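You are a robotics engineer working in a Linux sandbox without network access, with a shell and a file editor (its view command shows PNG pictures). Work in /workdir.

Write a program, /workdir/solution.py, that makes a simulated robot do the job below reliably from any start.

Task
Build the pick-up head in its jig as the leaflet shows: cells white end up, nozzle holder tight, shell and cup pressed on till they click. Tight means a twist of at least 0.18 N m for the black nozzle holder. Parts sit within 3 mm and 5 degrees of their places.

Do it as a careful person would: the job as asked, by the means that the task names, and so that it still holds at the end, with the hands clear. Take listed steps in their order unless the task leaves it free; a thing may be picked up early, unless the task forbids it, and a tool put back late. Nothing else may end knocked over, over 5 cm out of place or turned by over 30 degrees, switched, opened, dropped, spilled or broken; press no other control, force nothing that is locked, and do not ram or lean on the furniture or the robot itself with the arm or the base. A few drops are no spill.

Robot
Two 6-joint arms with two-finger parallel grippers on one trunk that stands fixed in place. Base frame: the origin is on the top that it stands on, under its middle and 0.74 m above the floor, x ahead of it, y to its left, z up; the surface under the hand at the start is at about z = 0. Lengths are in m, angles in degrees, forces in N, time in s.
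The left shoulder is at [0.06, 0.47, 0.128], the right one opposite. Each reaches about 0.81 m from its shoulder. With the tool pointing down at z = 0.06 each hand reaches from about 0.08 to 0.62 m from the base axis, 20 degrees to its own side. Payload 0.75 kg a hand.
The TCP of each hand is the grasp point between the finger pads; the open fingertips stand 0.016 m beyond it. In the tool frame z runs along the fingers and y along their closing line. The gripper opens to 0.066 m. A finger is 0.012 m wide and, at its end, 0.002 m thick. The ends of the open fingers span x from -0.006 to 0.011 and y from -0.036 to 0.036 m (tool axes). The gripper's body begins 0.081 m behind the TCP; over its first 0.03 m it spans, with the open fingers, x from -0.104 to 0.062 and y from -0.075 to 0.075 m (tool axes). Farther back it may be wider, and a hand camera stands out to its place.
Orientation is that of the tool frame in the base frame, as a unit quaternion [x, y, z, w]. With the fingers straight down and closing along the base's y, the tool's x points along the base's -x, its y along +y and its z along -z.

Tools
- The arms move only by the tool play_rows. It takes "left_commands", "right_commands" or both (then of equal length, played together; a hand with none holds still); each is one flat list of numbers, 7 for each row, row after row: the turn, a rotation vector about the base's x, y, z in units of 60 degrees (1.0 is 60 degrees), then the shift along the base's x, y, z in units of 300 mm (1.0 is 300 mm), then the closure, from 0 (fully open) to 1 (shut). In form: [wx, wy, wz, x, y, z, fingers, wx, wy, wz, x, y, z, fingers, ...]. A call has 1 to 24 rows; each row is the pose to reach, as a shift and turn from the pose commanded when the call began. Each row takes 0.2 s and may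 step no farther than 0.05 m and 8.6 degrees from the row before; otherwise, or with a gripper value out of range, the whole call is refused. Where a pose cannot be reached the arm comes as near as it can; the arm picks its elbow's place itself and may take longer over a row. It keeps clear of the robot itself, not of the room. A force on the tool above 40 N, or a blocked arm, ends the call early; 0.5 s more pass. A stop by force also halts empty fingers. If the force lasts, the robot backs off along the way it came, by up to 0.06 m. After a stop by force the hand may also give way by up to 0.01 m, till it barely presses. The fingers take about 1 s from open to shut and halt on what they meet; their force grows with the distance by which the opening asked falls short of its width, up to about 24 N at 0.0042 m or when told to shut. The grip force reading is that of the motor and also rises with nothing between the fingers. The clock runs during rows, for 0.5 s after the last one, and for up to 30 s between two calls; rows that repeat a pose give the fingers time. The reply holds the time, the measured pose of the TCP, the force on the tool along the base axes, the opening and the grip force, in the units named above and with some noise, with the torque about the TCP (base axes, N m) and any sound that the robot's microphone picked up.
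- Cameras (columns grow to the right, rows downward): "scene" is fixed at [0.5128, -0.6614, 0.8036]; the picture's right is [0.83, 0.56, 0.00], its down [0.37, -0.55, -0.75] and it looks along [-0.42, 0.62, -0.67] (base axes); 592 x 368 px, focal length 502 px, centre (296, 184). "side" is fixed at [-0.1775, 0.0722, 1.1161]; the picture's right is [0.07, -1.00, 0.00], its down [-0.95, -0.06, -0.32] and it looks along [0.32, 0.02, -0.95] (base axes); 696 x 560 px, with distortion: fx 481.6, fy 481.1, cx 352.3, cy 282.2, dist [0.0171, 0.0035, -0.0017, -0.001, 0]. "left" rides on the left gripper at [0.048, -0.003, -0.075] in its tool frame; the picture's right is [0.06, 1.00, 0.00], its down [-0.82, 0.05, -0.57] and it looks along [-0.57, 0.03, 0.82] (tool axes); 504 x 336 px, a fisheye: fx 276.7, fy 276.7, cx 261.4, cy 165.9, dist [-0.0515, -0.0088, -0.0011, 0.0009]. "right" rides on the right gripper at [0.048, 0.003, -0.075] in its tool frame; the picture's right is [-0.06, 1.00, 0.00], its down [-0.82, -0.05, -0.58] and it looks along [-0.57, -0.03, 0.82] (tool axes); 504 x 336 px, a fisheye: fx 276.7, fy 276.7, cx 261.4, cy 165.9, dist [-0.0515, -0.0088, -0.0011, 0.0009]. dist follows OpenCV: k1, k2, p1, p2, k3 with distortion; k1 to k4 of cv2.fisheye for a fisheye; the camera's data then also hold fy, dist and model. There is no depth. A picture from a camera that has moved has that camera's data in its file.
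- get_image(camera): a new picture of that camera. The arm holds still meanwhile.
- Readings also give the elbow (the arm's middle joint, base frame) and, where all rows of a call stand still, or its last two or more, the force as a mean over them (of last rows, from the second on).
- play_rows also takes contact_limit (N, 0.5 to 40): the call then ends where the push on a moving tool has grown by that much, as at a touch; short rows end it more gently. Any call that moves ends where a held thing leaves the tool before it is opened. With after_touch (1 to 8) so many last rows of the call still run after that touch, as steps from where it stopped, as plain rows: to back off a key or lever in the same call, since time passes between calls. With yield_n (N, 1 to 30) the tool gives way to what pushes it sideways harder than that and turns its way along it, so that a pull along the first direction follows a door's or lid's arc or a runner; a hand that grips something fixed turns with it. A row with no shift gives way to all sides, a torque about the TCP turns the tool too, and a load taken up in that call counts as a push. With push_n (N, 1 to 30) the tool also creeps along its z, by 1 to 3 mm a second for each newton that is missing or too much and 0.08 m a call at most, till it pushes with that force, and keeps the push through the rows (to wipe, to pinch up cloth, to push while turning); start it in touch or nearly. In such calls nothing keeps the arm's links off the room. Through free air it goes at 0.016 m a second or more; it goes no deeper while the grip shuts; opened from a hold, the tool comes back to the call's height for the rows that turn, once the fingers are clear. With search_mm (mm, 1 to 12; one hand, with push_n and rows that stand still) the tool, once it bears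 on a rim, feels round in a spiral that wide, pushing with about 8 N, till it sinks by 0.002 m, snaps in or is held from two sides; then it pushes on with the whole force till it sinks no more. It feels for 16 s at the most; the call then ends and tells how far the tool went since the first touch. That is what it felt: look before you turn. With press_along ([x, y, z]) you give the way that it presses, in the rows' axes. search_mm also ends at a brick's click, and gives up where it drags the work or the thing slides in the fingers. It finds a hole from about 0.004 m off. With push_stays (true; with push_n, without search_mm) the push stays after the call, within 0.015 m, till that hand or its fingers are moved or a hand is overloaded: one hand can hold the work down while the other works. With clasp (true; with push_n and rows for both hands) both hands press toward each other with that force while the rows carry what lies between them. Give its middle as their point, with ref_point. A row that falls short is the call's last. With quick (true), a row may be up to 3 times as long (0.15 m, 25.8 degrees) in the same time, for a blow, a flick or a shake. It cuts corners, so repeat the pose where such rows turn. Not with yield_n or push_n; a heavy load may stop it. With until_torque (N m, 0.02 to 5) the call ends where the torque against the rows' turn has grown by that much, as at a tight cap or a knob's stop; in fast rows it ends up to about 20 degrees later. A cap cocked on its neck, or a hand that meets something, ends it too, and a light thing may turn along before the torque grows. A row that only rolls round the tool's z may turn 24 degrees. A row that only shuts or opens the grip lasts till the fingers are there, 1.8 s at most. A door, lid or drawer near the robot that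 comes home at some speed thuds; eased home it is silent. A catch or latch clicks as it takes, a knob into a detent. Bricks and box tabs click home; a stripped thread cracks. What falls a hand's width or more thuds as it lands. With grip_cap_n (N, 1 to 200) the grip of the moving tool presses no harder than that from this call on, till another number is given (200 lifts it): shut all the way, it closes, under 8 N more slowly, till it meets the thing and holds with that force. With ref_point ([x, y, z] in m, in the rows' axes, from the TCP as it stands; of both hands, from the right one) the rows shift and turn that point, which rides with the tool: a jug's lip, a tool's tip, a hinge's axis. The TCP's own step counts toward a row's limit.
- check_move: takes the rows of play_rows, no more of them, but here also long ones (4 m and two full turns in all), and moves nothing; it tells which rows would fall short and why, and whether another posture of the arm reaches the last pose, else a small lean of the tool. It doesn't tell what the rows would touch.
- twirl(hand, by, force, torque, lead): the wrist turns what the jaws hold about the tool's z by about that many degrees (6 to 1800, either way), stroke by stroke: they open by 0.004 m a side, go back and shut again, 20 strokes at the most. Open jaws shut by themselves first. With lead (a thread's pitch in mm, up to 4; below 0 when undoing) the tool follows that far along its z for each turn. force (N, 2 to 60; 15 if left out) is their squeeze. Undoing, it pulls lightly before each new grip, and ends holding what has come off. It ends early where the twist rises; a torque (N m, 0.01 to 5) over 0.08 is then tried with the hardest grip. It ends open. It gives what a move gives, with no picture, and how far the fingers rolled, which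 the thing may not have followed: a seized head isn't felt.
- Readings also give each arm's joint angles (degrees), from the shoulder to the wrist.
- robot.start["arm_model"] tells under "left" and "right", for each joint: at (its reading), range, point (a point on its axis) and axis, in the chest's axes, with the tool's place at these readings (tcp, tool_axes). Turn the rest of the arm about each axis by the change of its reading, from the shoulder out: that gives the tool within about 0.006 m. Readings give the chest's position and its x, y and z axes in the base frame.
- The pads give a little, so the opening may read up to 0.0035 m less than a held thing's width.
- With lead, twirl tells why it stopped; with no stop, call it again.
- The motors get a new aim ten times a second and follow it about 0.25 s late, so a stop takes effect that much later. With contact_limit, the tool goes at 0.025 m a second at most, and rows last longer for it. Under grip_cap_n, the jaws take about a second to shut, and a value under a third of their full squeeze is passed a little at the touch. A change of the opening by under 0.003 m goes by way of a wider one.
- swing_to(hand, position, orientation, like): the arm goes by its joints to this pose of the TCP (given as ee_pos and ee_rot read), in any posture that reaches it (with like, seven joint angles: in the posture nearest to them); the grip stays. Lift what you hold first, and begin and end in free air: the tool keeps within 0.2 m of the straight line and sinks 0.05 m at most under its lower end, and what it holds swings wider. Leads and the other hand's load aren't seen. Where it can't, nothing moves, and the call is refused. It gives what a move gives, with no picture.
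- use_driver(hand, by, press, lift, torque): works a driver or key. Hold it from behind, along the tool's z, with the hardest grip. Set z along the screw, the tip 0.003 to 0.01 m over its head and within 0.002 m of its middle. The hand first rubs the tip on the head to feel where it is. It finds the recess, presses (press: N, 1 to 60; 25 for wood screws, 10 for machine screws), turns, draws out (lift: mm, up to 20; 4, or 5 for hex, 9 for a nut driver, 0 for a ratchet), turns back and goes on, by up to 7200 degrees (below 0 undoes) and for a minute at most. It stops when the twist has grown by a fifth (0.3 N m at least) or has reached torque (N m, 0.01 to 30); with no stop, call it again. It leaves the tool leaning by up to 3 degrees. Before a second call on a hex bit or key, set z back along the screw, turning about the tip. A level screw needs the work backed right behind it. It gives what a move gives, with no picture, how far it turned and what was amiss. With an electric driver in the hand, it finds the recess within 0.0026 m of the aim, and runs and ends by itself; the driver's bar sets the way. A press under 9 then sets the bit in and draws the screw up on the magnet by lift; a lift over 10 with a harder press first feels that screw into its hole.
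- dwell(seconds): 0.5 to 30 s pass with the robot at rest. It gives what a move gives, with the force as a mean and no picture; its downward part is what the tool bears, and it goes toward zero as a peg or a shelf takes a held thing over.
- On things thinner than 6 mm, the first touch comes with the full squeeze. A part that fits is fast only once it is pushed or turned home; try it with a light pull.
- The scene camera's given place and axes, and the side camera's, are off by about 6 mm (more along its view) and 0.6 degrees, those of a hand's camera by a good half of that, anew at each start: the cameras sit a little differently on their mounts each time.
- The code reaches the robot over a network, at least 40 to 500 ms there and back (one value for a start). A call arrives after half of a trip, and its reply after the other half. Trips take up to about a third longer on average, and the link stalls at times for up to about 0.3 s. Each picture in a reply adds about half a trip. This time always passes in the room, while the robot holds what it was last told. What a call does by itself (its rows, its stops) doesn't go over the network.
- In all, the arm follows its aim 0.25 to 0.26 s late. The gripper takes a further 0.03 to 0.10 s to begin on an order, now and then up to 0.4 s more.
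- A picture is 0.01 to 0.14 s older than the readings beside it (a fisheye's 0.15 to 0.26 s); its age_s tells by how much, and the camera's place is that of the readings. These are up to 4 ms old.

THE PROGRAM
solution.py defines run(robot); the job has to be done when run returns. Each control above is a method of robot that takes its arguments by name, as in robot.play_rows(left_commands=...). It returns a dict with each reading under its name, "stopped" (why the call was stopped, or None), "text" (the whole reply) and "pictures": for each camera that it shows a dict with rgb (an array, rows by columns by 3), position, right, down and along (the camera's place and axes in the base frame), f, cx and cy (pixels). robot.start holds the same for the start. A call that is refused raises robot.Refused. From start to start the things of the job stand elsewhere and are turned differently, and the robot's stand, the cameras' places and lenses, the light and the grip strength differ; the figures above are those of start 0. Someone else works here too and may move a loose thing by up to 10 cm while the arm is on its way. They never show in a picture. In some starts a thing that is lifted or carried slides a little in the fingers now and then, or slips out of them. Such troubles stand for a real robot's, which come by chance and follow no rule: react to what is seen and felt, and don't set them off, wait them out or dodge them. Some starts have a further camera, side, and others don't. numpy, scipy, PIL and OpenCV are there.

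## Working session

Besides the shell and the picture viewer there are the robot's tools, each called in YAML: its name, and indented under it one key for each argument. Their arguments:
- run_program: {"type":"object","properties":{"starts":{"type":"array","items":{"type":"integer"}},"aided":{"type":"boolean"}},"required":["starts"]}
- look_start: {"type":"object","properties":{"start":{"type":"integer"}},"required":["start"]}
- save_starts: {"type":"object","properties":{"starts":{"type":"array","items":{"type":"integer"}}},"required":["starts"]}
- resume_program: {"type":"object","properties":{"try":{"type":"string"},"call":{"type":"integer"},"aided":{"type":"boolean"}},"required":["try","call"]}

Start 0 reads:
t: 0.0
left_ee_pos: [0.3119, 0.3808, 0.2586]
left_ee_rot: [0.001, 1.0, 0.002, -0.006]
left_wrist_force: [0.6, 0.6, 0.2]
left_wrist_torque: [-0.01, -0.01, -0.03]
left_opening: 0.066
left_grip_force: 0.0
left_joint angles: [19.5, -16.7, 0.0, 101.8, 0.1, 95.7, 19.4]
left_elbow: [0.033, 0.48, 0.4317]
right_ee_pos: [0.3958, -0.4705, 0.2035]
right_ee_rot: [-0.001, 1.0, -0.001, -0.007]
right_wrist_force: [0.4, -0.3, 0.5]
right_wrist_torque: [0.01, -0.01, 0.0]
right_opening: 0.066
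right_grip_force: 0.2
right_joint angles: [0.0, -3.7, 0.0, 99.1, -0.1, 85.4, -0.2]
right_elbow: [0.1, -0.4701, 0.431]
chest position: [-0.0, -0.0, 0.128]
chest axes: [[1.0, 0.0, 0.0], [0.0, 1.0, 0.0], [0.0, 0.0, 1.0]]
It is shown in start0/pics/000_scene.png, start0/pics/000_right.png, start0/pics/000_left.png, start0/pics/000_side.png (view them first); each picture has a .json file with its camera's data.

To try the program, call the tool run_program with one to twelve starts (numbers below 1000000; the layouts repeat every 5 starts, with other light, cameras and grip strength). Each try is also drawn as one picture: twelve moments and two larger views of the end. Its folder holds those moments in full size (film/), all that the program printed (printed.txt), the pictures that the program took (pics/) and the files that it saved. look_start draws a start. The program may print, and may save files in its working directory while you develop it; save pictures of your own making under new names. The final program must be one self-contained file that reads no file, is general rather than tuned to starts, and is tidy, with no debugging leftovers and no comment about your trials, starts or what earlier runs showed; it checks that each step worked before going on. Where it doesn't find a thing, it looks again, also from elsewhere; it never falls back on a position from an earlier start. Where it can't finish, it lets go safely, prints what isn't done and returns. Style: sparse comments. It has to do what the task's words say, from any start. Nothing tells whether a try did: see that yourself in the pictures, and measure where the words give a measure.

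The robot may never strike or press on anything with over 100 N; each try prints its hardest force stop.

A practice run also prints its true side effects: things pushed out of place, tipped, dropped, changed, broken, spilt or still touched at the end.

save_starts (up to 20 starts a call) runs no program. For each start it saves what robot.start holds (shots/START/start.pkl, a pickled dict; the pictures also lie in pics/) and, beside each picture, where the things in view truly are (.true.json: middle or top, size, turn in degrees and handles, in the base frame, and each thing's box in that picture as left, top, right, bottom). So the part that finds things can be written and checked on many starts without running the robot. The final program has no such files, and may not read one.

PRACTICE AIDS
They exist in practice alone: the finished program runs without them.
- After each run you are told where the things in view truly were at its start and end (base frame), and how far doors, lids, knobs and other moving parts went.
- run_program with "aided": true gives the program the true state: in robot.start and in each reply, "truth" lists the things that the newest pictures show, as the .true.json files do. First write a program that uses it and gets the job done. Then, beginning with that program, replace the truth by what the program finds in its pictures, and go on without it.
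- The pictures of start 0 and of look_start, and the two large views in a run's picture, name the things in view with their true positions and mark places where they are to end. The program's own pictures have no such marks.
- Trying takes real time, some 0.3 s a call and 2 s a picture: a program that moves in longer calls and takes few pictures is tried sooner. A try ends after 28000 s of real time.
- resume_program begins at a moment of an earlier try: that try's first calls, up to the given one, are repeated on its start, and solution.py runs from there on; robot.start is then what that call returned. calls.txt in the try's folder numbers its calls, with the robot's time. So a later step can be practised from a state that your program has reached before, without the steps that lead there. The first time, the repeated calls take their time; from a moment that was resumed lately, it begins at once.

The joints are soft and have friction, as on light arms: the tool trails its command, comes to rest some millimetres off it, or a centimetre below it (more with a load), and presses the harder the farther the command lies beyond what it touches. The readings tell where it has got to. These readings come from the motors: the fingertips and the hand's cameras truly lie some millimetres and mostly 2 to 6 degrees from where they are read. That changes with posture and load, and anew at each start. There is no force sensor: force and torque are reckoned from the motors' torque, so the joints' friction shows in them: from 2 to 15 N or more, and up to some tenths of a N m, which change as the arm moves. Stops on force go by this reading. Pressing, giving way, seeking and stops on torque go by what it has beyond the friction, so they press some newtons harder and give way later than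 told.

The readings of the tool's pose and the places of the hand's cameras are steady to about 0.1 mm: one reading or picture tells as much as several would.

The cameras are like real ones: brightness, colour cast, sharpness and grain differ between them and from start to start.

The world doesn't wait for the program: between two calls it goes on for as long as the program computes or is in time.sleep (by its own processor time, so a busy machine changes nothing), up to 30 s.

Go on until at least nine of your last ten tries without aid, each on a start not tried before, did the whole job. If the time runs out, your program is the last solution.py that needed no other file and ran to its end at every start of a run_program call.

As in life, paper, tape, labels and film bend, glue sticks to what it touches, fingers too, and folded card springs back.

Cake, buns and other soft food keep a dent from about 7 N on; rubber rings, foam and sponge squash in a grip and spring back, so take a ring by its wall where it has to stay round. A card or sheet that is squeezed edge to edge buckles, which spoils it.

```bash
cd /workdir; ls -laR . | head -50; for f in start0/pics/*.json; do echo $f; cat $f; echo; done; nproc; free -g; python3 -c "import cv2, numpy, scipy; print(cv2.__version__, numpy.__version__, scipy.__version__)"; pip list 2>/dev/null
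```

```text
.:
total 16
drwxr-xr-x  4 agent agent 4096 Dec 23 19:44 .
drwxr-xr-x 22 root  root  4096 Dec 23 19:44 ..
drwxr-xr-x  2 agent agent 4096 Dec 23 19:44 pics
drwxr-xr-x  3 agent agent 4096 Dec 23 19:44 start0

./pics:
total 8
drwxr-xr-x 2 agent agent 4096 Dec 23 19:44 .
drwxr-xr-x 4 agent agent 4096 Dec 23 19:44 ..

./start0:
total 12
drwxr-xr-x 3 agent agent 4096 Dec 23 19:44 .
drwxr-xr-x 4 agent agent 4096 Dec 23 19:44 ..
drwxr-xr-x 2 agent agent 4096 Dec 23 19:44 pics

./start0/pics:
total 1248
drwxr-xr-x 2 agent agent   4096 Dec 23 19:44 .
drwxr-xr-x 3 agent agent   4096 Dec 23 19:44 ..
-rw-r--r-- 1 agent agent    274 Jan  1  1970 000_left.json
-rw-r--r-- 1 agent agent 206606 Jan  1  1970 000_left.png
-rw-r--r-- 1 agent agent    279 Jan  1  1970 000_right.json
-rw-r--r-- 1 agent agent 260578 Jan  1  1970 000_right.png
-rw-r--r-- 1 agent agent    198 Jan  1  1970 000_scene.json
-rw-r--r-- 1 agent agent 326244 Jan  1  1970 000_scene.png
-rw-r--r-- 1 agent agent    277 Jan  1  1970 000_side.json
-rw-r--r-- 1 agent agent 452392 Jan  1  1970 000_side.png
start0/pics/000_left.json
{"position": [0.2653, 0.3776, 0.3325], "right": [-0.0587, 0.9983, 0.0024], "down": [0.8238, 0.047, 0.5649], "along": [0.5639, 0.0351, -0.8251], "f": 276.7, "cx": 261.4, "cy": 165.9, "fy": 276.7, "dist": [-0.0515, -0.0088, -0.0011, 0.0009], "model": "fisheye", "age_s": 0.21}
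start0/pics/000_right.json
{"position": [0.3487, -0.4678, 0.2792], "right": [0.0581, 0.9983, -0.0048], "down": [0.8249, -0.0453, 0.5635], "along": [0.5623, -0.0367, -0.8261], "f": 276.7, "cx": 261.4, "cy": 165.9, "fy": 276.7, "dist": [-0.0515, -0.0088, -0.0011, 0.0009], "model": "fisheye", "age_s": 0.176}
start0/pics/000_scene.json
{"position": [0.5128, -0.6614, 0.8036], "right": [0.8281, 0.5605, 0.0], "down": [0.3732, -0.5514, -0.7461], "along": [-0.4182, 0.6179, -0.6658], "f": 501.8, "cx": 296.0, "cy": 184.0, "age_s": 0.082}
start0/pics/000_side.json
{"position": [-0.1775, 0.0722, 1.1161], "right": [0.0676, -0.9977, 0.0], "down": [-0.9463, -0.0641, -0.3168], "along": [0.3161, 0.0214, -0.9485], "f": 481.6, "cx": 352.3, "cy": 282.2, "fy": 481.1, "dist": [0.0171, 0.0035, -0.0017, -0.001, 0], "model": "radial", "age_s": 0.084}
2
               total        used        free      shared  buff/cache   available
Mem:               3           0           3           0           0           3
Swap:              0           0           0
4.12.0 2.3.5 1.16.1
```

View /workdir/start0/pics/000_scene.png

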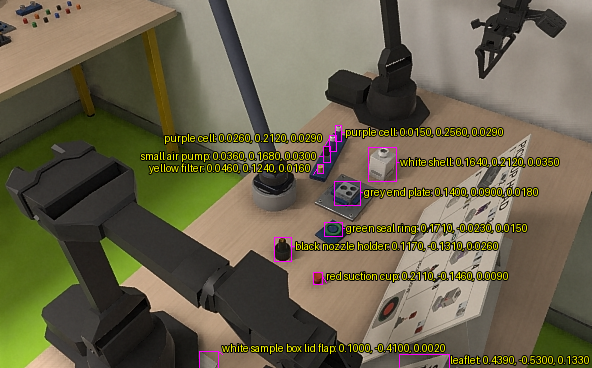

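View /workdir/start0/pics/000_right.png

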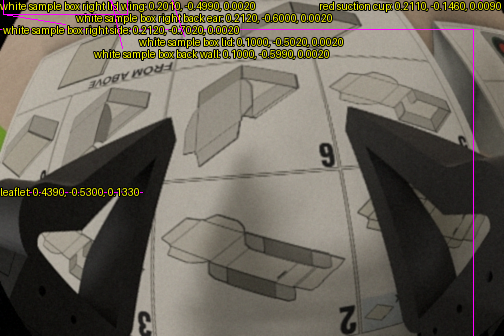

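View /workdir/start0/pics/000_left.png

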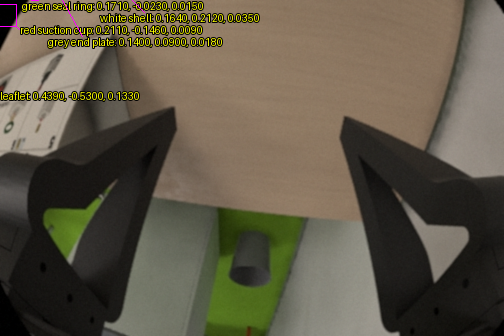

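View /workdir/start0/pics/000_side.png

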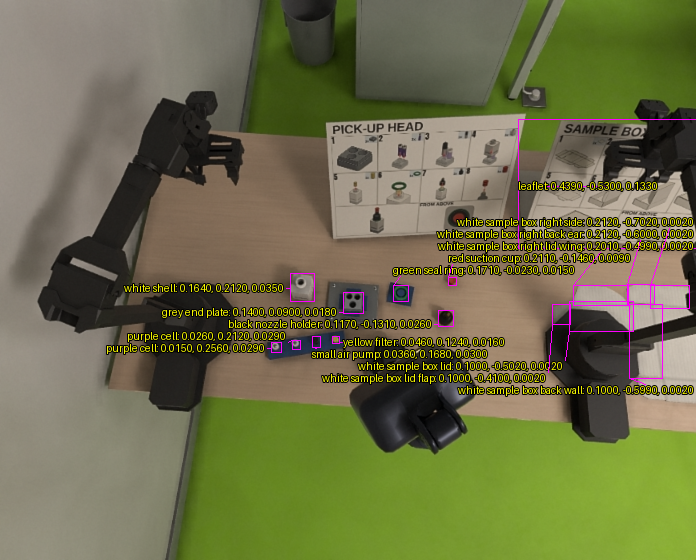

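save_starts:
  starts: [0,1,2,3,4,5,6,7,8,9,10,11,12,13,14,15,16,17,18,19]

```text
shots/0: start.pkl, pics/000_scene.true.json, pics/000_right.true.json, pics/000_left.true.json, pics/000_side.true.json
shots/1: start.pkl, pics/000_scene.true.json, pics/000_right.true.json, pics/000_left.true.json, pics/000_side.true.json
shots/2: start.pkl, pics/000_scene.true.json, pics/000_right.true.json, pics/000_left.true.json, pics/000_side.true.json
shots/3: start.pkl, pics/000_scene.true.json, pics/000_right.true.json, pics/000_left.true.json, pics/000_side.true.json
shots/4: start.pkl, pics/000_scene.true.json, pics/000_right.true.json, pics/000_left.true.json, pics/000_side.true.json
shots/5: start.pkl, pics/000_scene.true.json, pics/000_right.true.json, pics/000_left.true.json, pics/000_side.true.json
shots/6: start.pkl, pics/000_scene.true.json, pics/000_right.true.json, pics/000_left.true.json, pics/000_side.true.json
shots/7: start.pkl, pics/000_scene.true.json, pics/000_right.true.json, pics/000_left.true.json, pics/000_side.true.json
shots/8: start.pkl, pics/000_scene.true.json, pics/000_right.true.json, pics/000_left.true.json, pics/000_side.true.json
shots/9: start.pkl, pics/000_scene.true.json, pics/000_right.true.json, pics/000_left.true.json, pics/000_side.true.json
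shots/10: start.pkl, pics/000_scene.true.json, pics/000_right.true.json, pics/000_left.true.json, pics/000_side.true.json
shots/11: start.pkl, pics/000_scene.true.json, pics/000_right.true.json, pics/000_left.true.json, pics/000_side.true.json
shots/12: start.pkl, pics/000_scene.true.json, pics/000_right.true.json, pics/000_left.true.json, pics/000_side.true.json
shots/13: start.pkl, pics/000_scene.true.json, pics/000_right.true.json, pics/000_left.true.json, pics/000_side.true.json
shots/14: start.pkl, pics/000_scene.true.json, pics/000_right.true.json, pics/000_left.true.json, pics/000_side.true.json
shots/15: start.pkl, pics/000_scene.true.json, pics/000_right.true.json, pics/000_left.true.json, pics/000_side.true.json
shots/16: start.pkl, pics/000_scene.true.json, pics/000_right.true.json, pics/000_left.true.json, pics/000_side.true.json
shots/17: start.pkl, pics/000_scene.true.json, pics/000_right.true.json, pics/000_left.true.json, pics/000_side.true.json
shots/18: start.pkl, pics/000_scene.true.json, pics/000_right.true.json, pics/000_left.true.json, pics/000_side.true.json
shots/19: start.pkl, pics/000_scene.true.json, pics/000_right.true.json, pics/000_left.true.json, pics/000_side.true.json
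```

look_start:
  start: 1

```text
t: 0.0
left_ee_pos: [0.3332, 0.4006, 0.3237]
left_ee_rot: [0.0, 1.0, 0.003, -0.006]
left_wrist_force: [0.0, -0.3, 0.8]
left_wrist_torque: [0.0, -0.01, 0.01]
left_opening: 0.066
left_grip_force: 0.0
left_joint angles: [14.3, -11.5, 0.0, 84.2, -0.1, 108.1, 14.2]
left_elbow: [0.058, 0.4699, 0.4339]
right_ee_pos: [0.3009, -0.4697, 0.3252]
right_ee_rot: [-0.001, 1.0, 0.0, -0.005]
right_wrist_force: [-0.7, -0.1, -0.2]
right_wrist_torque: [-0.01, -0.02, -0.01]
right_opening: 0.066
right_grip_force: 0.1
right_joint angles: [0.1, -19.1, 0.0, 90.8, 0.0, 108.9, -0.1]
right_elbow: [0.0181, -0.47, 0.431]
chest position: [0.0001, -0.0001, 0.1279]
chest axes: [[1.0, 0.0, 0.0], [0.0, 1.0, 0.0], [0.0, 0.0, 1.0]]
pictures: runs/002_start1/pics/000_scene.png, runs/002_start1/pics/000_right.png, runs/002_start1/pics/000_left.png, runs/002_start1/pics/000_side.png
```

```bash
cd /workdir; ls shots/0 shots/0/pics; cat shots/0/pics/000_side.true.json | head -c 7000; echo; python3 -c "
import pickle
d=pickle.load(open('shots/0/start.pkl','rb'))
for k,v in d.items():
    if k=='pictures':
        for c,p in v.items(): print(c,{a:(b if a!='rgb' else b.shape) for a,b in p.items()})
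    else: print(k,':',v)
"
```

```text
shots/0:
pics
start.pkl

shots/0/pics:
000_left.json
000_left.png
000_left.true.json
000_right.json
000_right.png
000_right.true.json
000_scene.json
000_scene.png
000_scene.true.json
000_side.json
000_side.png
000_side.true.json
{"time_s": 0.0, "things": [{"name": "purple cell", "centre": [0.015, 0.256, 0.029], "size": [0.014, 0.014, 0.05], "yaw": 103.0, "tilt": 0, "foot_top_z": [0.004, 0.054], "box": [271, 342, 281, 352]}, {"name": "purple cell", "centre": [0.026, 0.212, 0.029], "size": [0.014, 0.014, 0.05], "yaw": 103.0, "tilt": 0, "foot_top_z": [0.004, 0.054], "box": [292, 340, 300, 349]}, {"name": "small air pump", "centre": [0.036, 0.168, 0.03], "size": [0.016, 0.016, 0.052], "yaw": 103.0, "tilt": 0, "foot_top_z": [0.004, 0.056], "box": [312, 336, 320, 347]}, {"name": "yellow filter", "centre": [0.046, 0.124, 0.016], "size": [0.014, 0.014, 0.024], "yaw": 103.0, "tilt": 0, "foot_top_z": [0.004, 0.028], "box": [332, 336, 339, 343]}, {"name": "green seal ring", "centre": [0.171, -0.023, 0.015], "size": [0.036, 0.036, 0.005], "yaw": 82.0, "tilt": 0, "foot_top_z": [0.012, 0.017], "box": [393, 285, 408, 301]}, {"name": "white shell", "centre": [0.164, 0.212, 0.035], "size": [0.046, 0.046, 0.07], "yaw": -95.0, "tilt": 0, "foot_top_z": [0.0, 0.07], "box": [290, 273, 314, 301]}, {"name": "black nozzle holder", "centre": [0.117, -0.131, 0.026], "size": [0.033, 0.033, 0.051], "yaw": 128.0, "tilt": 0, "foot_top_z": [0.0, 0.051], "box": [438, 310, 453, 326]}, {"name": "red suction cup", "centre": [0.211, -0.146, 0.009], "size": [0.016, 0.016, 0.018], "yaw": 115.0, "tilt": 0, "foot_top_z": [0.0, 0.018], "box": [448, 277, 456, 285]}, {"name": "leaflet", "centre": [0.439, -0.53, 0.133], "size": [0.42, 0.193, 0.265], "yaw": -90.0, "tilt": 0, "foot_top_z":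 [0.0, 0.265], "box": [518, 119, 699, 248]}, {"name": "white sample box right lid wing", "centre": [0.201, -0.499, 0.002], "handles": [[0.217, -0.487, 0.002]], "moves": "turns", "axis": [0.0, -1.0, 0.0], "pivot": [0.182, -0.502, 0.002], "now": 0.0, "shut_open": [90.0, 0.0], "box": [573, 285, 628, 305]}, {"name": "white sample box right back ear", "centre": [0.212, -0.6, 0.002], "handles": [[0.208, -0.578, 0.002]], "moves": "turns", "axis": [1.0, 0.0, 0.0], "pivot": [0.213, -0.628, 0.002], "now": 0.0, "shut_open": [90.0, 0.0], "box": [627, 284, 654, 304]}, {"name": "white sample box right side", "centre": [0.212, -0.702, 0.002], "moves": "turns", "axis": [0.0, -1.0, 0.0], "pivot": [0.186, -0.702, 0.002], "now": -0.0, "shut_open": [90.0, 0.0], "box": [650, 285, 689, 308]}, {"name": "white sample box lid", "centre": [0.1, -0.502, 0.002], "moves": "turns", "axis": [1.0, 0.0, 0.0], "pivot": [0.1, -0.574, 0.002], "now": -0.0, "shut_open": [90.0, 0.0], "box": [569, 301, 633, 331]}, {"name": "white sample box lid flap", "centre": [0.1, -0.41, 0.002], "handles": [[0.1, -0.396, 0.002]], "moves": "turns", "axis": [1.0, 0.0, 0.0], "pivot": [0.1, -0.431, 0.002], "now": 0.0, "shut_open": [90.0, 0.0], "box": [552, 304, 570, 324]}, {"name": "white sample box back wall", "centre": [0.1, -0.599, 0.002], "moves": "turns", "axis": [1.0, 0.0, 0.0], "pivot": [0.1, -0.625, 0.002], "now": -0.0, "shut_open": [90.0, 0.0], "box": [629, 304, 662, 378]}, {"name": "grey end plate", "centre": [0.14, 0.09, 0.018], "size": [0.046, 0.046, 0.019], "yaw": -90.0, "tilt": 0, "foot_top_z": [0.008, 0.027], "box": [343, 292, 363, 313]}]}
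stopped : None
text : t: 0.0
left_ee_pos: [0.3119, 0.3808, 0.2586]
left_ee_rot: [0.001, 1.0, 0.002, -0.006]
left_wrist_force: [0.6, 0.6, 0.2]
left_wrist_torque: [-0.01, -0.01, -0.03]
left_opening: 0.066
left_grip_force: 0.0
left_joint angles: [19.5, -16.7, 0.0, 101.8, 0.1, 95.7, 19.4]
left_elbow: [0.033, 0.48, 0.4317]
right_ee_pos: [0.3958, -0.4705, 0.2035]
right_ee_rot: [-0.001, 1.0, -0.001, -0.007]
right_wrist_force: [0.4, -0.3, 0.5]
right_wrist_torque: [0.01, -0.01, 0.0]
right_opening: 0.066
right_grip_force: 0.2
right_joint angles: [0.0, -3.7, 0.0, 99.1, -0.1, 85.4, -0.2]
right_elbow: [0.1, -0.4701, 0.431]
chest position: [-0.0, -0.0, 0.128]
chest axes: [[1.0, 0.0, 0.0], [0.0, 1.0, 0.0], [0.0, 0.0, 1.0]]
t : 0.0
left_ee_pos : [0.3119, 0.3808, 0.2586]
left_ee_rot : [0.001, 1.0, 0.002, -0.006]
left_wrist_force : [0.6, 0.6, 0.2]
left_wrist_torque : [-0.01, -0.01, -0.03]
left_opening : 0.066
left_grip_force : 0.0
left_joint angles : [19.5, -16.7, 0.0, 101.8, 0.1, 95.7, 19.4]
left_elbow : [0.033, 0.48, 0.4317]
right_ee_pos : [0.3958, -0.4705, 0.2035]
right_ee_rot : [-0.001, 1.0, -0.001, -0.007]
right_wrist_force : [0.4, -0.3, 0.5]
right_wrist_torque : [0.01, -0.01, 0.0]
right_opening : 0.066
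right_grip_force : 0.2
right_joint angles : [0.0, -3.7, 0.0, 99.1, -0.1, 85.4, -0.2]
right_elbow : [0.1, -0.4701, 0.431]
chest position : [-0.0, -0.0, 0.128]
chest axes : [[1.0, 0.0, 0.0], [0.0, 1.0, 0.0], [0.0, 0.0, 1.0]]
scene {'position': array([ 0.5128, -0.6614,  0.8036]), 'right': array([0.8281, 0.5605, 0.    ]), 'down': array([ 0.3732, -0.5514, -0.7461]), 'along': array([-0.4182,  0.6179, -0.6658]), 'f': 501.8, 'cx': 296.0, 'cy': 184.0, 'age_s': 0.082, 'rgb': (368, 592, 3)}
right {'position': array([ 0.3487, -0.4678,  0.2792]), 'right': array([ 0.0581,  0.9983, -0.0048]), 'down': array([ 0.8249, -0.0453,  0.5635]), 'along': array([ 0.5623, -0.0367, -0.8261]), 'f': 276.7, 'cx': 261.4, 'cy': 165.9, 'fy': 276.7, 'dist': array([-0.0515, -0.0088, -0.0011,  0.0009]), 'model': 'fisheye', 'age_s': 0.176, 'rgb': (336, 504, 3)}
left {'position': array([0.2653, 0.3776, 0.3325]), 'right': array([-0.0587,  0.9983,  0.0024]), 'down': array([0.8238, 0.047 , 0.5649]), 'along': array([ 0.5639,  0.0351, -0.8251]), 'f': 276.7, 'cx': 261.4, 'cy': 165.9, 'fy': 276.7, 'dist': array([-0.0515, -0.0088, -0.0011,  0.0009]), 'model': 'fisheye', 'age_s': 0.21, 'rgb': (336, 504, 3)}
side {'position': array([-0.1775,  0.0722,  1.1161]), 'right': array([ 0.0676, -0.9977,  0.    ]), 'down': array([-0.9463, -0.0641, -0.3168]), 'along': array([ 0.3161,  0.0214, -0.9485]), 'f': 481.6, 'cx': 352.3, 'cy': 282.2, 'fy': 481.1, 'dist': array([ 0.0171,  0.0035, -0.0017, -0.001 ,  0.    ]), 'model': 'radial', 'age_s': 0.084, 'rgb': (560, 696, 3)}
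arm_model : {'left': {'at': [19.47, -16.7, 0.0, 101.76, 0.06, 95.71, 19.36], 'range': [[-175.0, 175.0], [-104.0, 70.0], [0.0, 0.0], [2.0, 178.0], [-175.0, 175.0], [-105.0, 126.0], [-175.0, 175.0]], 'point': [[0.06, 0.47, -0.048], [0.06, 0.47, 0.0], [0.06, 0.47, 0.0], [0.0325, 0.4797, 0.3045], [0.2204, 0.4133, 0.3217], [0.3143, 0.3801, 0.3303], [0.313, 0.3805, 0.2256]], 'axis': [[0.0, 0.0, -1.0], [0.3332, 0.9428, 0.0], [0.0, 0.0, 0.0], [0.3332, 0.9428, 0.0], [-0.9393, 0.332, -0.086], [0.3333, 0.9428, -0.0011], [0.013, -0.0035, 0.9999]], 'slides': [False, False, False, False, False, False, False], 'tcp': [0.3118, 0.3808, 0.1306], 'tool_axes': [[-0.9999, 0.0011, 0.0122], [0.0011, 1.0, 0.0034], [-0.0122, 0.0035, -0.9999]]}, 'right': {'at': [-0.03, -3.74, 0.0, 99.13, -0.12, 85.44, -0.15], 'range': [[-175.0, 175.0], [-104.0, 70.0], [0.0, 0.0], [2.0, 178.0], [-175.0, 175.0], [-105.0, 126.0], [-175.0, 175.0]], 'point': [[0.06, -0.47, -0.048], [0.06, -0.47, 0.0], [0.06, -0.47, 0.0], [0.0998, -0.47, 0.3033], [0.299, -0.4701, 0.2845], [0.3985, -0.4702, 0.2751], [0.397, -0.4704, 0.1704]], 'axis': [[0.0, 0.0, 1.0], [0.0005, 1.0, 0.0], [0.0, 0.0, 0.0], [0.0005, 1.0, 0.0], [0.9956, -0.0005, -0.0939], [0.0003, 1.0, -0.0021], [-0.0145, -0.0021, -0.9999]], 'slides': [False, False, False, False, False, False, False], 'tcp': [0.3957, -0.4706, 0.0754], 'tool_axes': [[-0.9999, -0.0016, 0.0138], [-0.0016, 1.0, -0.0021], [-0.0138, -0.0021, -0.9999]]}}
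```

View /workdir/runs/002_start1/pics/000_side.png

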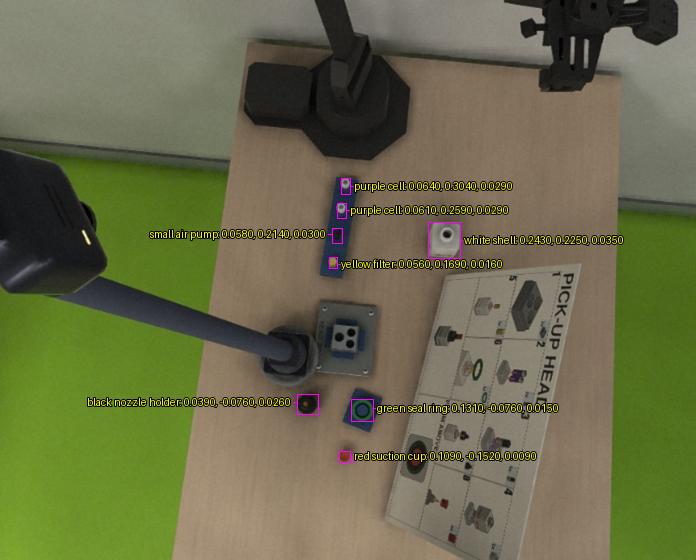

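```bash
cd /workdir; cat > lst.py <<'E'
import json,glob,pickle,sys
for s in range(20):
    T={}
    for f in glob.glob(f'shots/{s}/pics/*.true.json'):
        for t in json.load(open(f))['things']:
            if 'size' in t: T[(t['name'],tuple(t['centre']))]=t
    d=pickle.load(open(f'shots/{s}/start.pkl','rb'))
    print('START',s,list(d['pictures']),d['left_ee_pos'],d['right_ee_pos'])
    for c in ('scene','side'):
        if c in d['pictures']:
            p=d['pictures'][c]; print('   ',c,p['position'],p['along'],p['f'],p['rgb'].shape)
    print('    hand',d['pictures']['left']['f'],d['pictures']['left']['rgb'].shape,d['pictures']['left'].get('model'))
    if s<10:
      for k in sorted(T): print('   ',k,T[k]['size'],T[k]['yaw'],T[k]['tilt'],T[k]['foot_top_z'])
E
python3 lst.py
```

```text
START 0 ['scene', 'right', 'left', 'side'] [0.3119, 0.3808, 0.2586] [0.3958, -0.4705, 0.2035]
    scene [ 0.5128 -0.6614  0.8036] [-0.4182  0.6179 -0.6658] 501.8 (368, 592, 3)
    side [-0.1775  0.0722  1.1161] [ 0.3161  0.0214 -0.9485] 481.6 (560, 696, 3)
    hand 276.7 (336, 504, 3) fisheye
    ('black nozzle holder', (0.117, -0.131, 0.026)) [0.033, 0.033, 0.051] 128.0 0 [0.0, 0.051]
    ('green seal ring', (0.171, -0.023, 0.015)) [0.036, 0.036, 0.005] 82.0 0 [0.012, 0.017]
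    ('grey end plate', (0.14, 0.09, 0.018)) [0.046, 0.046, 0.019] -90.0 0 [0.008, 0.027]
    ('leaflet', (0.439, -0.53, 0.133)) [0.42, 0.193, 0.265] -90.0 0 [0.0, 0.265]
    ('purple cell', (0.015, 0.256, 0.029)) [0.014, 0.014, 0.05] 103.0 0 [0.004, 0.054]
    ('purple cell', (0.026, 0.212, 0.029)) [0.014, 0.014, 0.05] 103.0 0 [0.004, 0.054]
    ('red suction cup', (0.211, -0.146, 0.009)) [0.016, 0.016, 0.018] 115.0 0 [0.0, 0.018]
    ('small air pump', (0.036, 0.168, 0.03)) [0.016, 0.016, 0.052] 103.0 0 [0.004, 0.056]
    ('white shell', (0.164, 0.212, 0.035)) [0.046, 0.046, 0.07] -95.0 0 [0.0, 0.07]
    ('yellow filter', (0.046, 0.124, 0.016)) [0.014, 0.014, 0.024] 103.0 0 [0.004, 0.028]
START 1 ['scene', 'right', 'left', 'side'] [0.3332, 0.4006, 0.3237] [0.3009, -0.4697, 0.3252]
    scene [-0.5543 -0.5739  0.7163] [ 0.5747  0.6479 -0.4999] 505.5 (368, 592, 3)
    side [ 0.11   -0.097   1.1594] [-0.0203  0.1973 -0.9801] 675.5 (560, 696, 3)
    hand 276.7 (336, 504, 3) fisheye
    ('black nozzle holder', (0.039, -0.076, 0.026)) [0.033, 0.033, 0.051] 95.0 0 [0.0, 0.051]
    ('green seal ring', (0.131, -0.076, 0.015)) [0.036, 0.036, 0.005] 74.0 0 [0.012, 0.017]
    ('leaflet', (0.389, -0.58, 0.133)) [0.42, 0.193, 0.265] -90.0 0 [0.0, 0.265]
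    ('purple cell', (0.061, 0.259, 0.029)) [0.014, 0.014, 0.05] 87.0 0 [0.004, 0.054]
    ('purple cell', (0.064, 0.304, 0.029)) [0.014, 0.014, 0.05] 87.0 0 [0.004, 0.054]
    ('red suction cup', (0.109, -0.152, 0.009)) [0.016, 0.016, 0.018] 117.0 0 [0.0, 0.018]
    ('small air pump', (0.058, 0.214, 0.03)) [0.016, 0.016, 0.052] 87.0 0 [0.004, 0.056]
    ('white shell', (0.243, 0.225, 0.035)) [0.046, 0.046, 0.07] -88.0 0 [0.0, 0.07]
    ('yellow filter', (0.056, 0.169, 0.016)) [0.014, 0.014, 0.024] 87.0 0 [0.004, 0.028]
START 2 ['scene', 'right', 'left', 'side'] [0.3064, 0.4678, 0.3179] [0.3953, -0.4701, 0.2031]
    scene [-0.3486 -0.7795  0.6787] [ 0.5019  0.7186 -0.4813] 450.3 (368, 592, 3)
    side [0.2937 0.065  1.1719] [-0.28    0.0187 -0.9598] 750.8 (560, 696, 3)
    hand 276.7 (336, 504, 3) fisheye
    ('black nozzle holder', (0.173, 0.001, 0.026)) [0.033, 0.033, 0.051] 103.0 0 [0.0, 0.051]
    ('green seal ring', (0.033, -0.097, 0.015)) [0.036, 0.036, 0.005] 63.0 0 [0.012, 0.017]
    ('leaflet', (0.439, -0.53, 0.133)) [0.42, 0.193, 0.265] -90.0 0 [0.0, 0.265]
    ('purple cell', (0.003, 0.338, 0.029)) [0.014, 0.014, 0.05] 93.0 0 [0.004, 0.054]
    ('purple cell', (0.005, 0.293, 0.029)) [0.014, 0.014, 0.05] 93.0 0 [0.004, 0.054]
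    ('red suction cup', (0.131, -0.231, 0.009)) [0.016, 0.016, 0.018] 115.0 0 [0.0, 0.018]
    ('small air pump', (0.007, 0.248, 0.03)) [0.016, 0.016, 0.052] 93.0 0 [0.004, 0.056]
    ('white sample box', (0.1, -0.702, 0.002)) [0.173, 0.153, 0.003] 0.0 0 [0.0, 0.003]
    ('white shell', (0.104, 0.336, 0.035)) [0.046, 0.046, 0.07] -98.0 0 [0.0, 0.07]
    ('yellow filter', (0.009, 0.203, 0.016)) [0.014, 0.014, 0.024] 93.0 0 [0.004, 0.028]
START 3 ['scene', 'right', 'left', 'side'] [0.3179, 0.3924, 0.3217] [0.3008, -0.47, 0.3248]
    scene [-0.5371 -0.6636  0.6559] [ 0.653   0.6065 -0.4535] 452.5 (368, 592, 3)
    side [-0.3255 -0.0702  1.4612] [ 0.3032  0.008  -0.9529] 750.8 (560, 696, 3)
    hand 276.7 (336, 504, 3) fisheye
    ('black nozzle holder', (0.144, -0.174, 0.026)) [0.033, 0.033, 0.051] 117.0 0 [0.0, 0.051]
    ('green seal ring', (0.027, -0.118, 0.015)) [0.036, 0.036, 0.005] 68.0 0 [0.012, 0.017]
    ('leaflet', (0.389, -0.58, 0.133)) [0.42, 0.193, 0.265] -90.0 0 [0.0, 0.265]
    ('leaflet', (0.392, 0.15, 0.133)) [0.42, 0.193, 0.265] -89.0 0 [0.0, 0.265]
    ('purple cell', (0.009, 0.309, 0.029)) [0.014, 0.014, 0.05] 102.0 0 [0.004, 0.054]
    ('purple cell', (0.018, 0.265, 0.029)) [0.014, 0.014, 0.05] 102.0 0 [0.004, 0.054]
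    ('red suction cup', (0.189, -0.29, 0.009)) [0.016, 0.016, 0.018] 115.0 0 [0.0, 0.018]
    ('small air pump', (0.027, 0.221, 0.03)) [0.016, 0.016, 0.052] 102.0 0 [0.004, 0.056]
    ('white shell', (0.248, 0.142, 0.035)) [0.046, 0.046, 0.07] -74.0 0 [0.0, 0.07]
    ('yellow filter', (0.036, 0.177, 0.016)) [0.014, 0.014, 0.024] 102.0 0 [0.004, 0.028]
START 4 ['scene', 'right', 'left', 'side'] [0.3959, 0.4705, 0.2378] [0.3292, -0.3702, 0.2441]
    scene [0.3711 0.5911 0.9374] [-0.2527 -0.6416 -0.7242] 505.5 (368, 592, 3)
    side [ 0.2725 -0.0593  1.1321] [-0.1842 -0.073  -0.9802] 684.7 (560, 696, 3)
    hand 276.7 (336, 504, 3) fisheye
    ('black nozzle holder', (0.098, -0.034, 0.026)) [0.033, 0.033, 0.051] -129.0 0 [0.0, 0.051]
    ('green seal ring', (0.055, 0.095, 0.015)) [0.036, 0.036, 0.005] -58.0 0 [0.012, 0.017]
    ('parts block', (0.137, -0.242, 0.007)) [0.18, 0.04, 0.013] 61.0 0 [0.0, 0.013]
    ('purple cell', (0.104, -0.301, 0.029)) [0.014, 0.014, 0.05] -119.0 0 [0.004, 0.054]
    ('purple cell', (0.126, -0.261, 0.029)) [0.014, 0.014, 0.05] -119.0 0 [0.004, 0.054]
    ('red suction cup', (-0.036, 0.131, 0.009)) [0.016, 0.016, 0.018] -98.0 0 [0.0, 0.018]
    ('small air pump', (0.148, -0.222, 0.03)) [0.016, 0.016, 0.052] -119.0 0 [0.004, 0.056]
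    ('white shell', (0.018, -0.308, 0.035)) [0.046, 0.046, 0.07] 97.0 0 [0.0, 0.07]
    ('yellow filter', (0.17, -0.183, 0.016)) [0.014, 0.014, 0.024] -119.0 0 [0.004, 0.028]
START 5 ['scene', 'right', 'left', 'side'] [0.3147, 0.4836, 0.246] [0.3957, -0.4706, 0.2035]
    scene [ 0.7939 -0.4167  0.773 ] [-0.5969  0.4841 -0.6397] 490.8 (368, 592, 3)
    side [-0.8621 -1.5833  1.4957] [ 0.4563  0.6915 -0.56  ] 750.8 (560, 696, 3)
    hand 276.7 (336, 504, 3) fisheye
    ('black nozzle holder', (0.117, -0.131, 0.026)) [0.033, 0.033, 0.051] 128.0 0 [0.0, 0.051]
    ('green seal ring', (0.171, -0.023, 0.015)) [0.036, 0.036, 0.005] 82.0 0 [0.012, 0.017]
    ('leaflet', (0.439, -0.53, 0.133)) [0.42, 0.193, 0.265] -90.0 0 [0.0, 0.265]
    ('purple cell', (0.015, 0.256, 0.029)) [0.014, 0.014, 0.05] 103.0 0 [0.004, 0.054]
    ('purple cell', (0.026, 0.212, 0.029)) [0.014, 0.014, 0.05] 103.0 0 [0.004, 0.054]
    ('red suction cup', (0.211, -0.146, 0.009)) [0.016, 0.016, 0.018] 115.0 0 [0.0, 0.018]
    ('small air pump', (0.036, 0.168, 0.03)) [0.016, 0.016, 0.052] 103.0 0 [0.004, 0.056]
    ('white sample box', (0.1, -0.702, 0.002)) [0.173, 0.153, 0.003] 0.0 0 [0.0, 0.003]
    ('white shell', (0.164, 0.212, 0.035)) [0.046, 0.046, 0.07] -95.0 0 [0.0, 0.07]
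    ('yellow filter', (0.046, 0.124, 0.016)) [0.014, 0.014, 0.024] 103.0 0 [0.004, 0.028]
START 6 ['scene', 'right', 'left', 'side'] [0.3655, 0.4038, 0.3124] [0.3007, -0.4697, 0.3252]
    scene [-0.504  -0.6429  0.6906] [ 0.5224  0.7031 -0.4825] 505.5 (368, 592, 3)
    side [ 0.0898 -0.1717  1.1595] [-0.0131  0.2748 -0.9614] 694.4 (560, 696, 3)
    hand 276.7 (336, 504, 3) fisheye
    ('black nozzle holder', (0.039, -0.076, 0.026)) [0.033, 0.033, 0.051] 95.0 0 [0.0, 0.051]
    ('green seal ring', (0.131, -0.076, 0.015)) [0.036, 0.036, 0.005] 74.0 0 [0.012, 0.017]
    ('leaflet', (0.389, -0.58, 0.133)) [0.42, 0.193, 0.265] -90.0 0 [0.0, 0.265]
    ('purple cell', (0.061, 0.259, 0.029)) [0.014, 0.014, 0.05] 87.0 0 [0.004, 0.054]
    ('purple cell', (0.064, 0.304, 0.029)) [0.014, 0.014, 0.05] 87.0 0 [0.004, 0.054]
    ('red suction cup', (0.109, -0.152, 0.009)) [0.016, 0.016, 0.018] 117.0 0 [0.0, 0.018]
    ('small air pump', (0.058, 0.214, 0.03)) [0.016, 0.016, 0.052] 87.0 0 [0.004, 0.056]
    ('white shell', (0.243, 0.225, 0.035)) [0.046, 0.046, 0.07] -88.0 0 [0.0, 0.07]
    ('yellow filter', (0.056, 0.169, 0.016)) [0.014, 0.014, 0.024] 87.0 0 [0.004, 0.028]
START 7 ['scene', 'right', 'left', 'side'] [0.3426, 0.4195, 0.298] [0.3951, -0.4701, 0.2034]
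    scene [-0.4884 -0.5621  0.8041] [ 0.4715  0.6485 -0.5975] 505.5 (368, 592, 3)
    side [0.2434 0.3363 1.0926] [-0.2116 -0.1614 -0.9639] 750.8 (560, 696, 3)
    hand 276.7 (336, 504, 3) fisheye
    ('black nozzle holder', (0.173, 0.001, 0.026)) [0.033, 0.033, 0.051] 103.0 0 [0.0, 0.051]
    ('green seal ring', (0.033, -0.097, 0.015)) [0.036, 0.036, 0.005] 63.0 0 [0.012, 0.017]
    ('leaflet', (0.369, 0.106, 0.133)) [0.42, 0.193, 0.265] -92.0 0 [0.0, 0.265]
    ('leaflet', (0.439, -0.53, 0.133)) [0.42, 0.193, 0.265] -90.0 0 [0.0, 0.265]
    ('purple cell', (0.003, 0.338, 0.029)) [0.014, 0.014, 0.05] 93.0 0 [0.004, 0.054]
    ('purple cell', (0.005, 0.293, 0.029)) [0.014, 0.014, 0.05] 93.0 0 [0.004, 0.054]
    ('red suction cup', (0.131, -0.231, 0.009)) [0.016, 0.016, 0.018] 115.0 0 [0.0, 0.018]
    ('small air pump', (0.007, 0.248, 0.03)) [0.016, 0.016, 0.052] 93.0 0 [0.004, 0.056]
    ('white shell', (0.104, 0.336, 0.035)) [0.046, 0.046, 0.07] -98.0 0 [0.0, 0.07]
    ('yellow filter', (0.009, 0.203, 0.016)) [0.014, 0.014, 0.024] 93.0 0 [0.004, 0.028]
START 8 ['scene', 'right', 'left', 'side'] [0.2492, 0.3368, 0.3518] [0.3007, -0.47, 0.325]
    scene [-0.4403 -0.6768  0.7421] [ 0.5733  0.6238 -0.5312] 452.5 (368, 592, 3)
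    side [-0.1393  0.1525  1.0963] [ 0.2378 -0.1092 -0.9652] 452.3 (560, 696, 3)
    hand 276.7 (336, 504, 3) fisheye
    ('black nozzle holder', (0.144, -0.174, 0.026)) [0.033, 0.033, 0.051] 117.0 0 [0.0, 0.051]
    ('green seal ring', (0.027, -0.118, 0.015)) [0.036, 0.036, 0.005] 68.0 0 [0.012, 0.017]
    ('leaflet', (0.389, -0.58, 0.133)) [0.42, 0.193, 0.265] -90.0 0 [0.0, 0.265]
    ('leaflet', (0.392, 0.15, 0.133)) [0.42, 0.193, 0.265] -89.0 0 [0.0, 0.265]
    ('parts block', (0.023, 0.243, 0.007)) [0.18, 0.04, 0.013] -78.0 0 [0.0, 0.013]
    ('purple cell', (0.009, 0.309, 0.029)) [0.014, 0.014, 0.05] 102.0 0 [0.004, 0.054]
    ('purple cell', (0.018, 0.265, 0.029)) [0.014, 0.014, 0.05] 102.0 0 [0.004, 0.054]
    ('red suction cup', (0.189, -0.29, 0.009)) [0.016, 0.016, 0.018] 115.0 0 [0.0, 0.018]
    ('small air pump', (0.027, 0.221, 0.03)) [0.016, 0.016, 0.052] 102.0 0 [0.004, 0.056]
    ('white shell', (0.248, 0.142, 0.035)) [0.046, 0.046, 0.07] -74.0 0 [0.0, 0.07]
    ('yellow filter', (0.036, 0.177, 0.016)) [0.014, 0.014, 0.024] 102.0 0 [0.004, 0.028]
START 9 ['scene', 'right', 'left', 'side'] [0.3959, 0.4705, 0.2441] [0.279, -0.4072, 0.2501]
    scene [0.5606 0.6173 0.8203] [-0.4177 -0.6721 -0.6114] 505.5 (368, 592, 3)
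    side [ 0.2777 -0.3069  1.093 ] [-0.1867  0.1922 -0.9634] 701.2 (560, 696, 3)
    hand 276.7 (336, 504, 3) fisheye
    ('black nozzle holder', (0.098, -0.034, 0.026)) [0.033, 0.033, 0.051] -129.0 0 [0.0, 0.051]
    ('green seal ring', (0.055, 0.095, 0.015)) [0.036, 0.036, 0.005] -58.0 0 [0.012, 0.017]
    ('parts block', (0.137, -0.242, 0.007)) [0.18, 0.04, 0.013] 61.0 0 [0.0, 0.013]
    ('purple cell', (0.104, -0.301, 0.029)) [0.014, 0.014, 0.05] -119.0 0 [0.004, 0.054]
    ('purple cell', (0.126, -0.261, 0.029)) [0.014, 0.014, 0.05] -119.0 0 [0.004, 0.054]
    ('red suction cup', (-0.036, 0.131, 0.009)) [0.016, 0.016, 0.018] -98.0 0 [0.0, 0.018]
    ('small air pump', (0.148, -0.222, 0.03)) [0.016, 0.016, 0.052] -119.0 0 [0.004, 0.056]
    ('white shell', (0.018, -0.308, 0.035)) [0.046, 0.046, 0.07] 97.0 0 [0.0, 0.07]
    ('yellow filter', (0.17, -0.183, 0.016)) [0.014, 0.014, 0.024] -119.0 0 [0.004, 0.028]
START 10 ['scene', 'right', 'left', 'side'] [0.2965, 0.3477, 0.3159] [0.2894, 0.0064, 0.2181]
    scene [0.7686 0.2972 0.6267] [-0.7891 -0.3242 -0.5217] 505.5 (368, 592, 3)
    side [-0.2179  0.1934  1.0019] [ 0.2903 -0.0148 -0.9568] 626.0 (560, 696, 3)
    hand 276.7 (336, 504, 3) fisheye
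START 11 ['scene', 'right', 'left', 'side'] [0.2894, 0.3869, 0.2818] [0.3008, -0.4699, 0.325]
    scene [-0.5354 -0.4793  0.8155] [ 0.5616  0.5676 -0.602 ] 505.5 (368, 592, 3)
    side [-0.1917  0.2465  1.0731] [ 0.3322 -0.1706 -0.9277] 477.7 (560, 696, 3)
    hand 276.7 (336, 504, 3) fisheye
START 12 ['scene', 'right', 'left', 'side'] [0.3761, 0.4214, 0.2527] [0.2883, 0.0074, 0.2176]
    scene [-0.6355 -0.7611  0.7862] [ 0.5114  0.6953 -0.505 ] 505.5 (368, 592, 3)
    side [0.1464 0.1899 1.0795] [-0.1576 -0.0639 -0.9854] 630.2 (560, 696, 3)
    hand 276.7 (336, 504, 3) fisheye
START 13 ['scene', 'right', 'left', 'side'] [0.2885, 0.3037, 0.3517] [0.3006, -0.4701, 0.3246]
    scene [0.545  0.2321 0.9128] [-0.508  -0.1879 -0.8406] 429.3 (368, 592, 3)
    side [-0.3817  0.0883  1.4004] [ 0.3447 -0.0621 -0.9367] 750.8 (560, 696, 3)
    hand 276.7 (336, 504, 3) fisheye
START 14 ['scene', 'right', 'left', 'side'] [0.3955, 0.4706, 0.2035] [0.3239, -0.4481, 0.319]
    scene [0.4693 0.6923 0.8065] [-0.3357 -0.7274 -0.5984] 505.5 (368, 592, 3)
    side [ 0.402  -0.1309  1.1234] [-0.2926  0.0567 -0.9545] 686.8 (560, 696, 3)
    hand 276.7 (336, 504, 3) fisheye
START 15 ['scene', 'right', 'left', 'side'] [0.3078, 0.4497, 0.2655] [0.3956, -0.4705, 0.2033]
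    scene [-0.1807 -0.6819  0.8815] [ 0.3708  0.656  -0.6574] 477.5 (368, 592, 3)
    side [-0.218   0.2222  1.1123] [ 0.3732 -0.0853 -0.9238] 501.4 (560, 696, 3)
    hand 276.7 (336, 504, 3) fisheye
START 16 ['scene', 'right', 'left', 'side'] [0.3256, 0.4668, 0.3199] [0.3008, -0.4696, 0.3252]
    scene [-0.4542 -0.5268  0.8666] [ 0.4867  0.6141 -0.6212] 505.5 (368, 592, 3)
    side [-0.2338  0.2643  1.1059] [ 0.3841 -0.1335 -0.9136] 525.4 (560, 696, 3)
    hand 276.7 (336, 504, 3) fisheye
START 17 ['scene', 'right', 'left', 'side'] [0.349, 0.4665, 0.2914] [0.3952, -0.4701, 0.2031]
    scene [-0.2156  0.2671  1.1172] [ 0.321  -0.1076 -0.941 ] 341.8 (368, 592, 3)
    side [ 0.3637 -0.2734  1.1175] [-0.3115  0.3344 -0.8895] 668.9 (560, 696, 3)
    hand 276.7 (336, 504, 3) fisheye
START 18 ['scene', 'right', 'left', 'side'] [0.315, 0.484, 0.2465] [0.3006, -0.4701, 0.3248]
    scene [-0.4478 -0.6518  0.7728] [ 0.5714  0.5921 -0.5682] 451.1 (368, 592, 3)
    side [-0.1533  0.3045  1.1279] [ 0.1991 -0.1298 -0.9713] 617.5 (560, 696, 3)
    hand 276.7 (336, 504, 3) fisheye
START 19 ['scene', 'right', 'left', 'side'] [0.3963, 0.4706, 0.2598] [0.2701, -0.3913, 0.2659]
    scene [0.4025 0.7203 0.8159] [-0.2772 -0.7451 -0.6067] 505.5 (368, 592, 3)
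    side [0.4569 0.1431 1.0899] [-0.3358 -0.2642 -0.9041] 745.1 (560, 696, 3)
    hand 276.7 (336, 504, 3) fisheye
```

```bash
cd /workdir; mkdir -p v; python3 -c "
import pickle,cv2,numpy as np
ims=[]
for s in range(10):
    d=pickle.load(open(f'shots/{s}/start.pkl','rb'))
    im=d['pictures']['scene']['rgb'][:,:,::-1]
    ims.append(cv2.resize(im,(592,368)))
cv2.imwrite('v/a.png',np.vstack([np.hstack(ims[i:i+3]) for i in (0,3,6)]))
d=pickle.load(open(f'shots/0/start.pkl','rb'))
im=d['pictures']['side']['rgb'][100:380,250:540,::-1]
cv2.imwrite('v/b.png',cv2.resize(im,None,fx=4,fy=4,interpolation=cv2.INTER_CUBIC))
"
```

```text
(no output)
```

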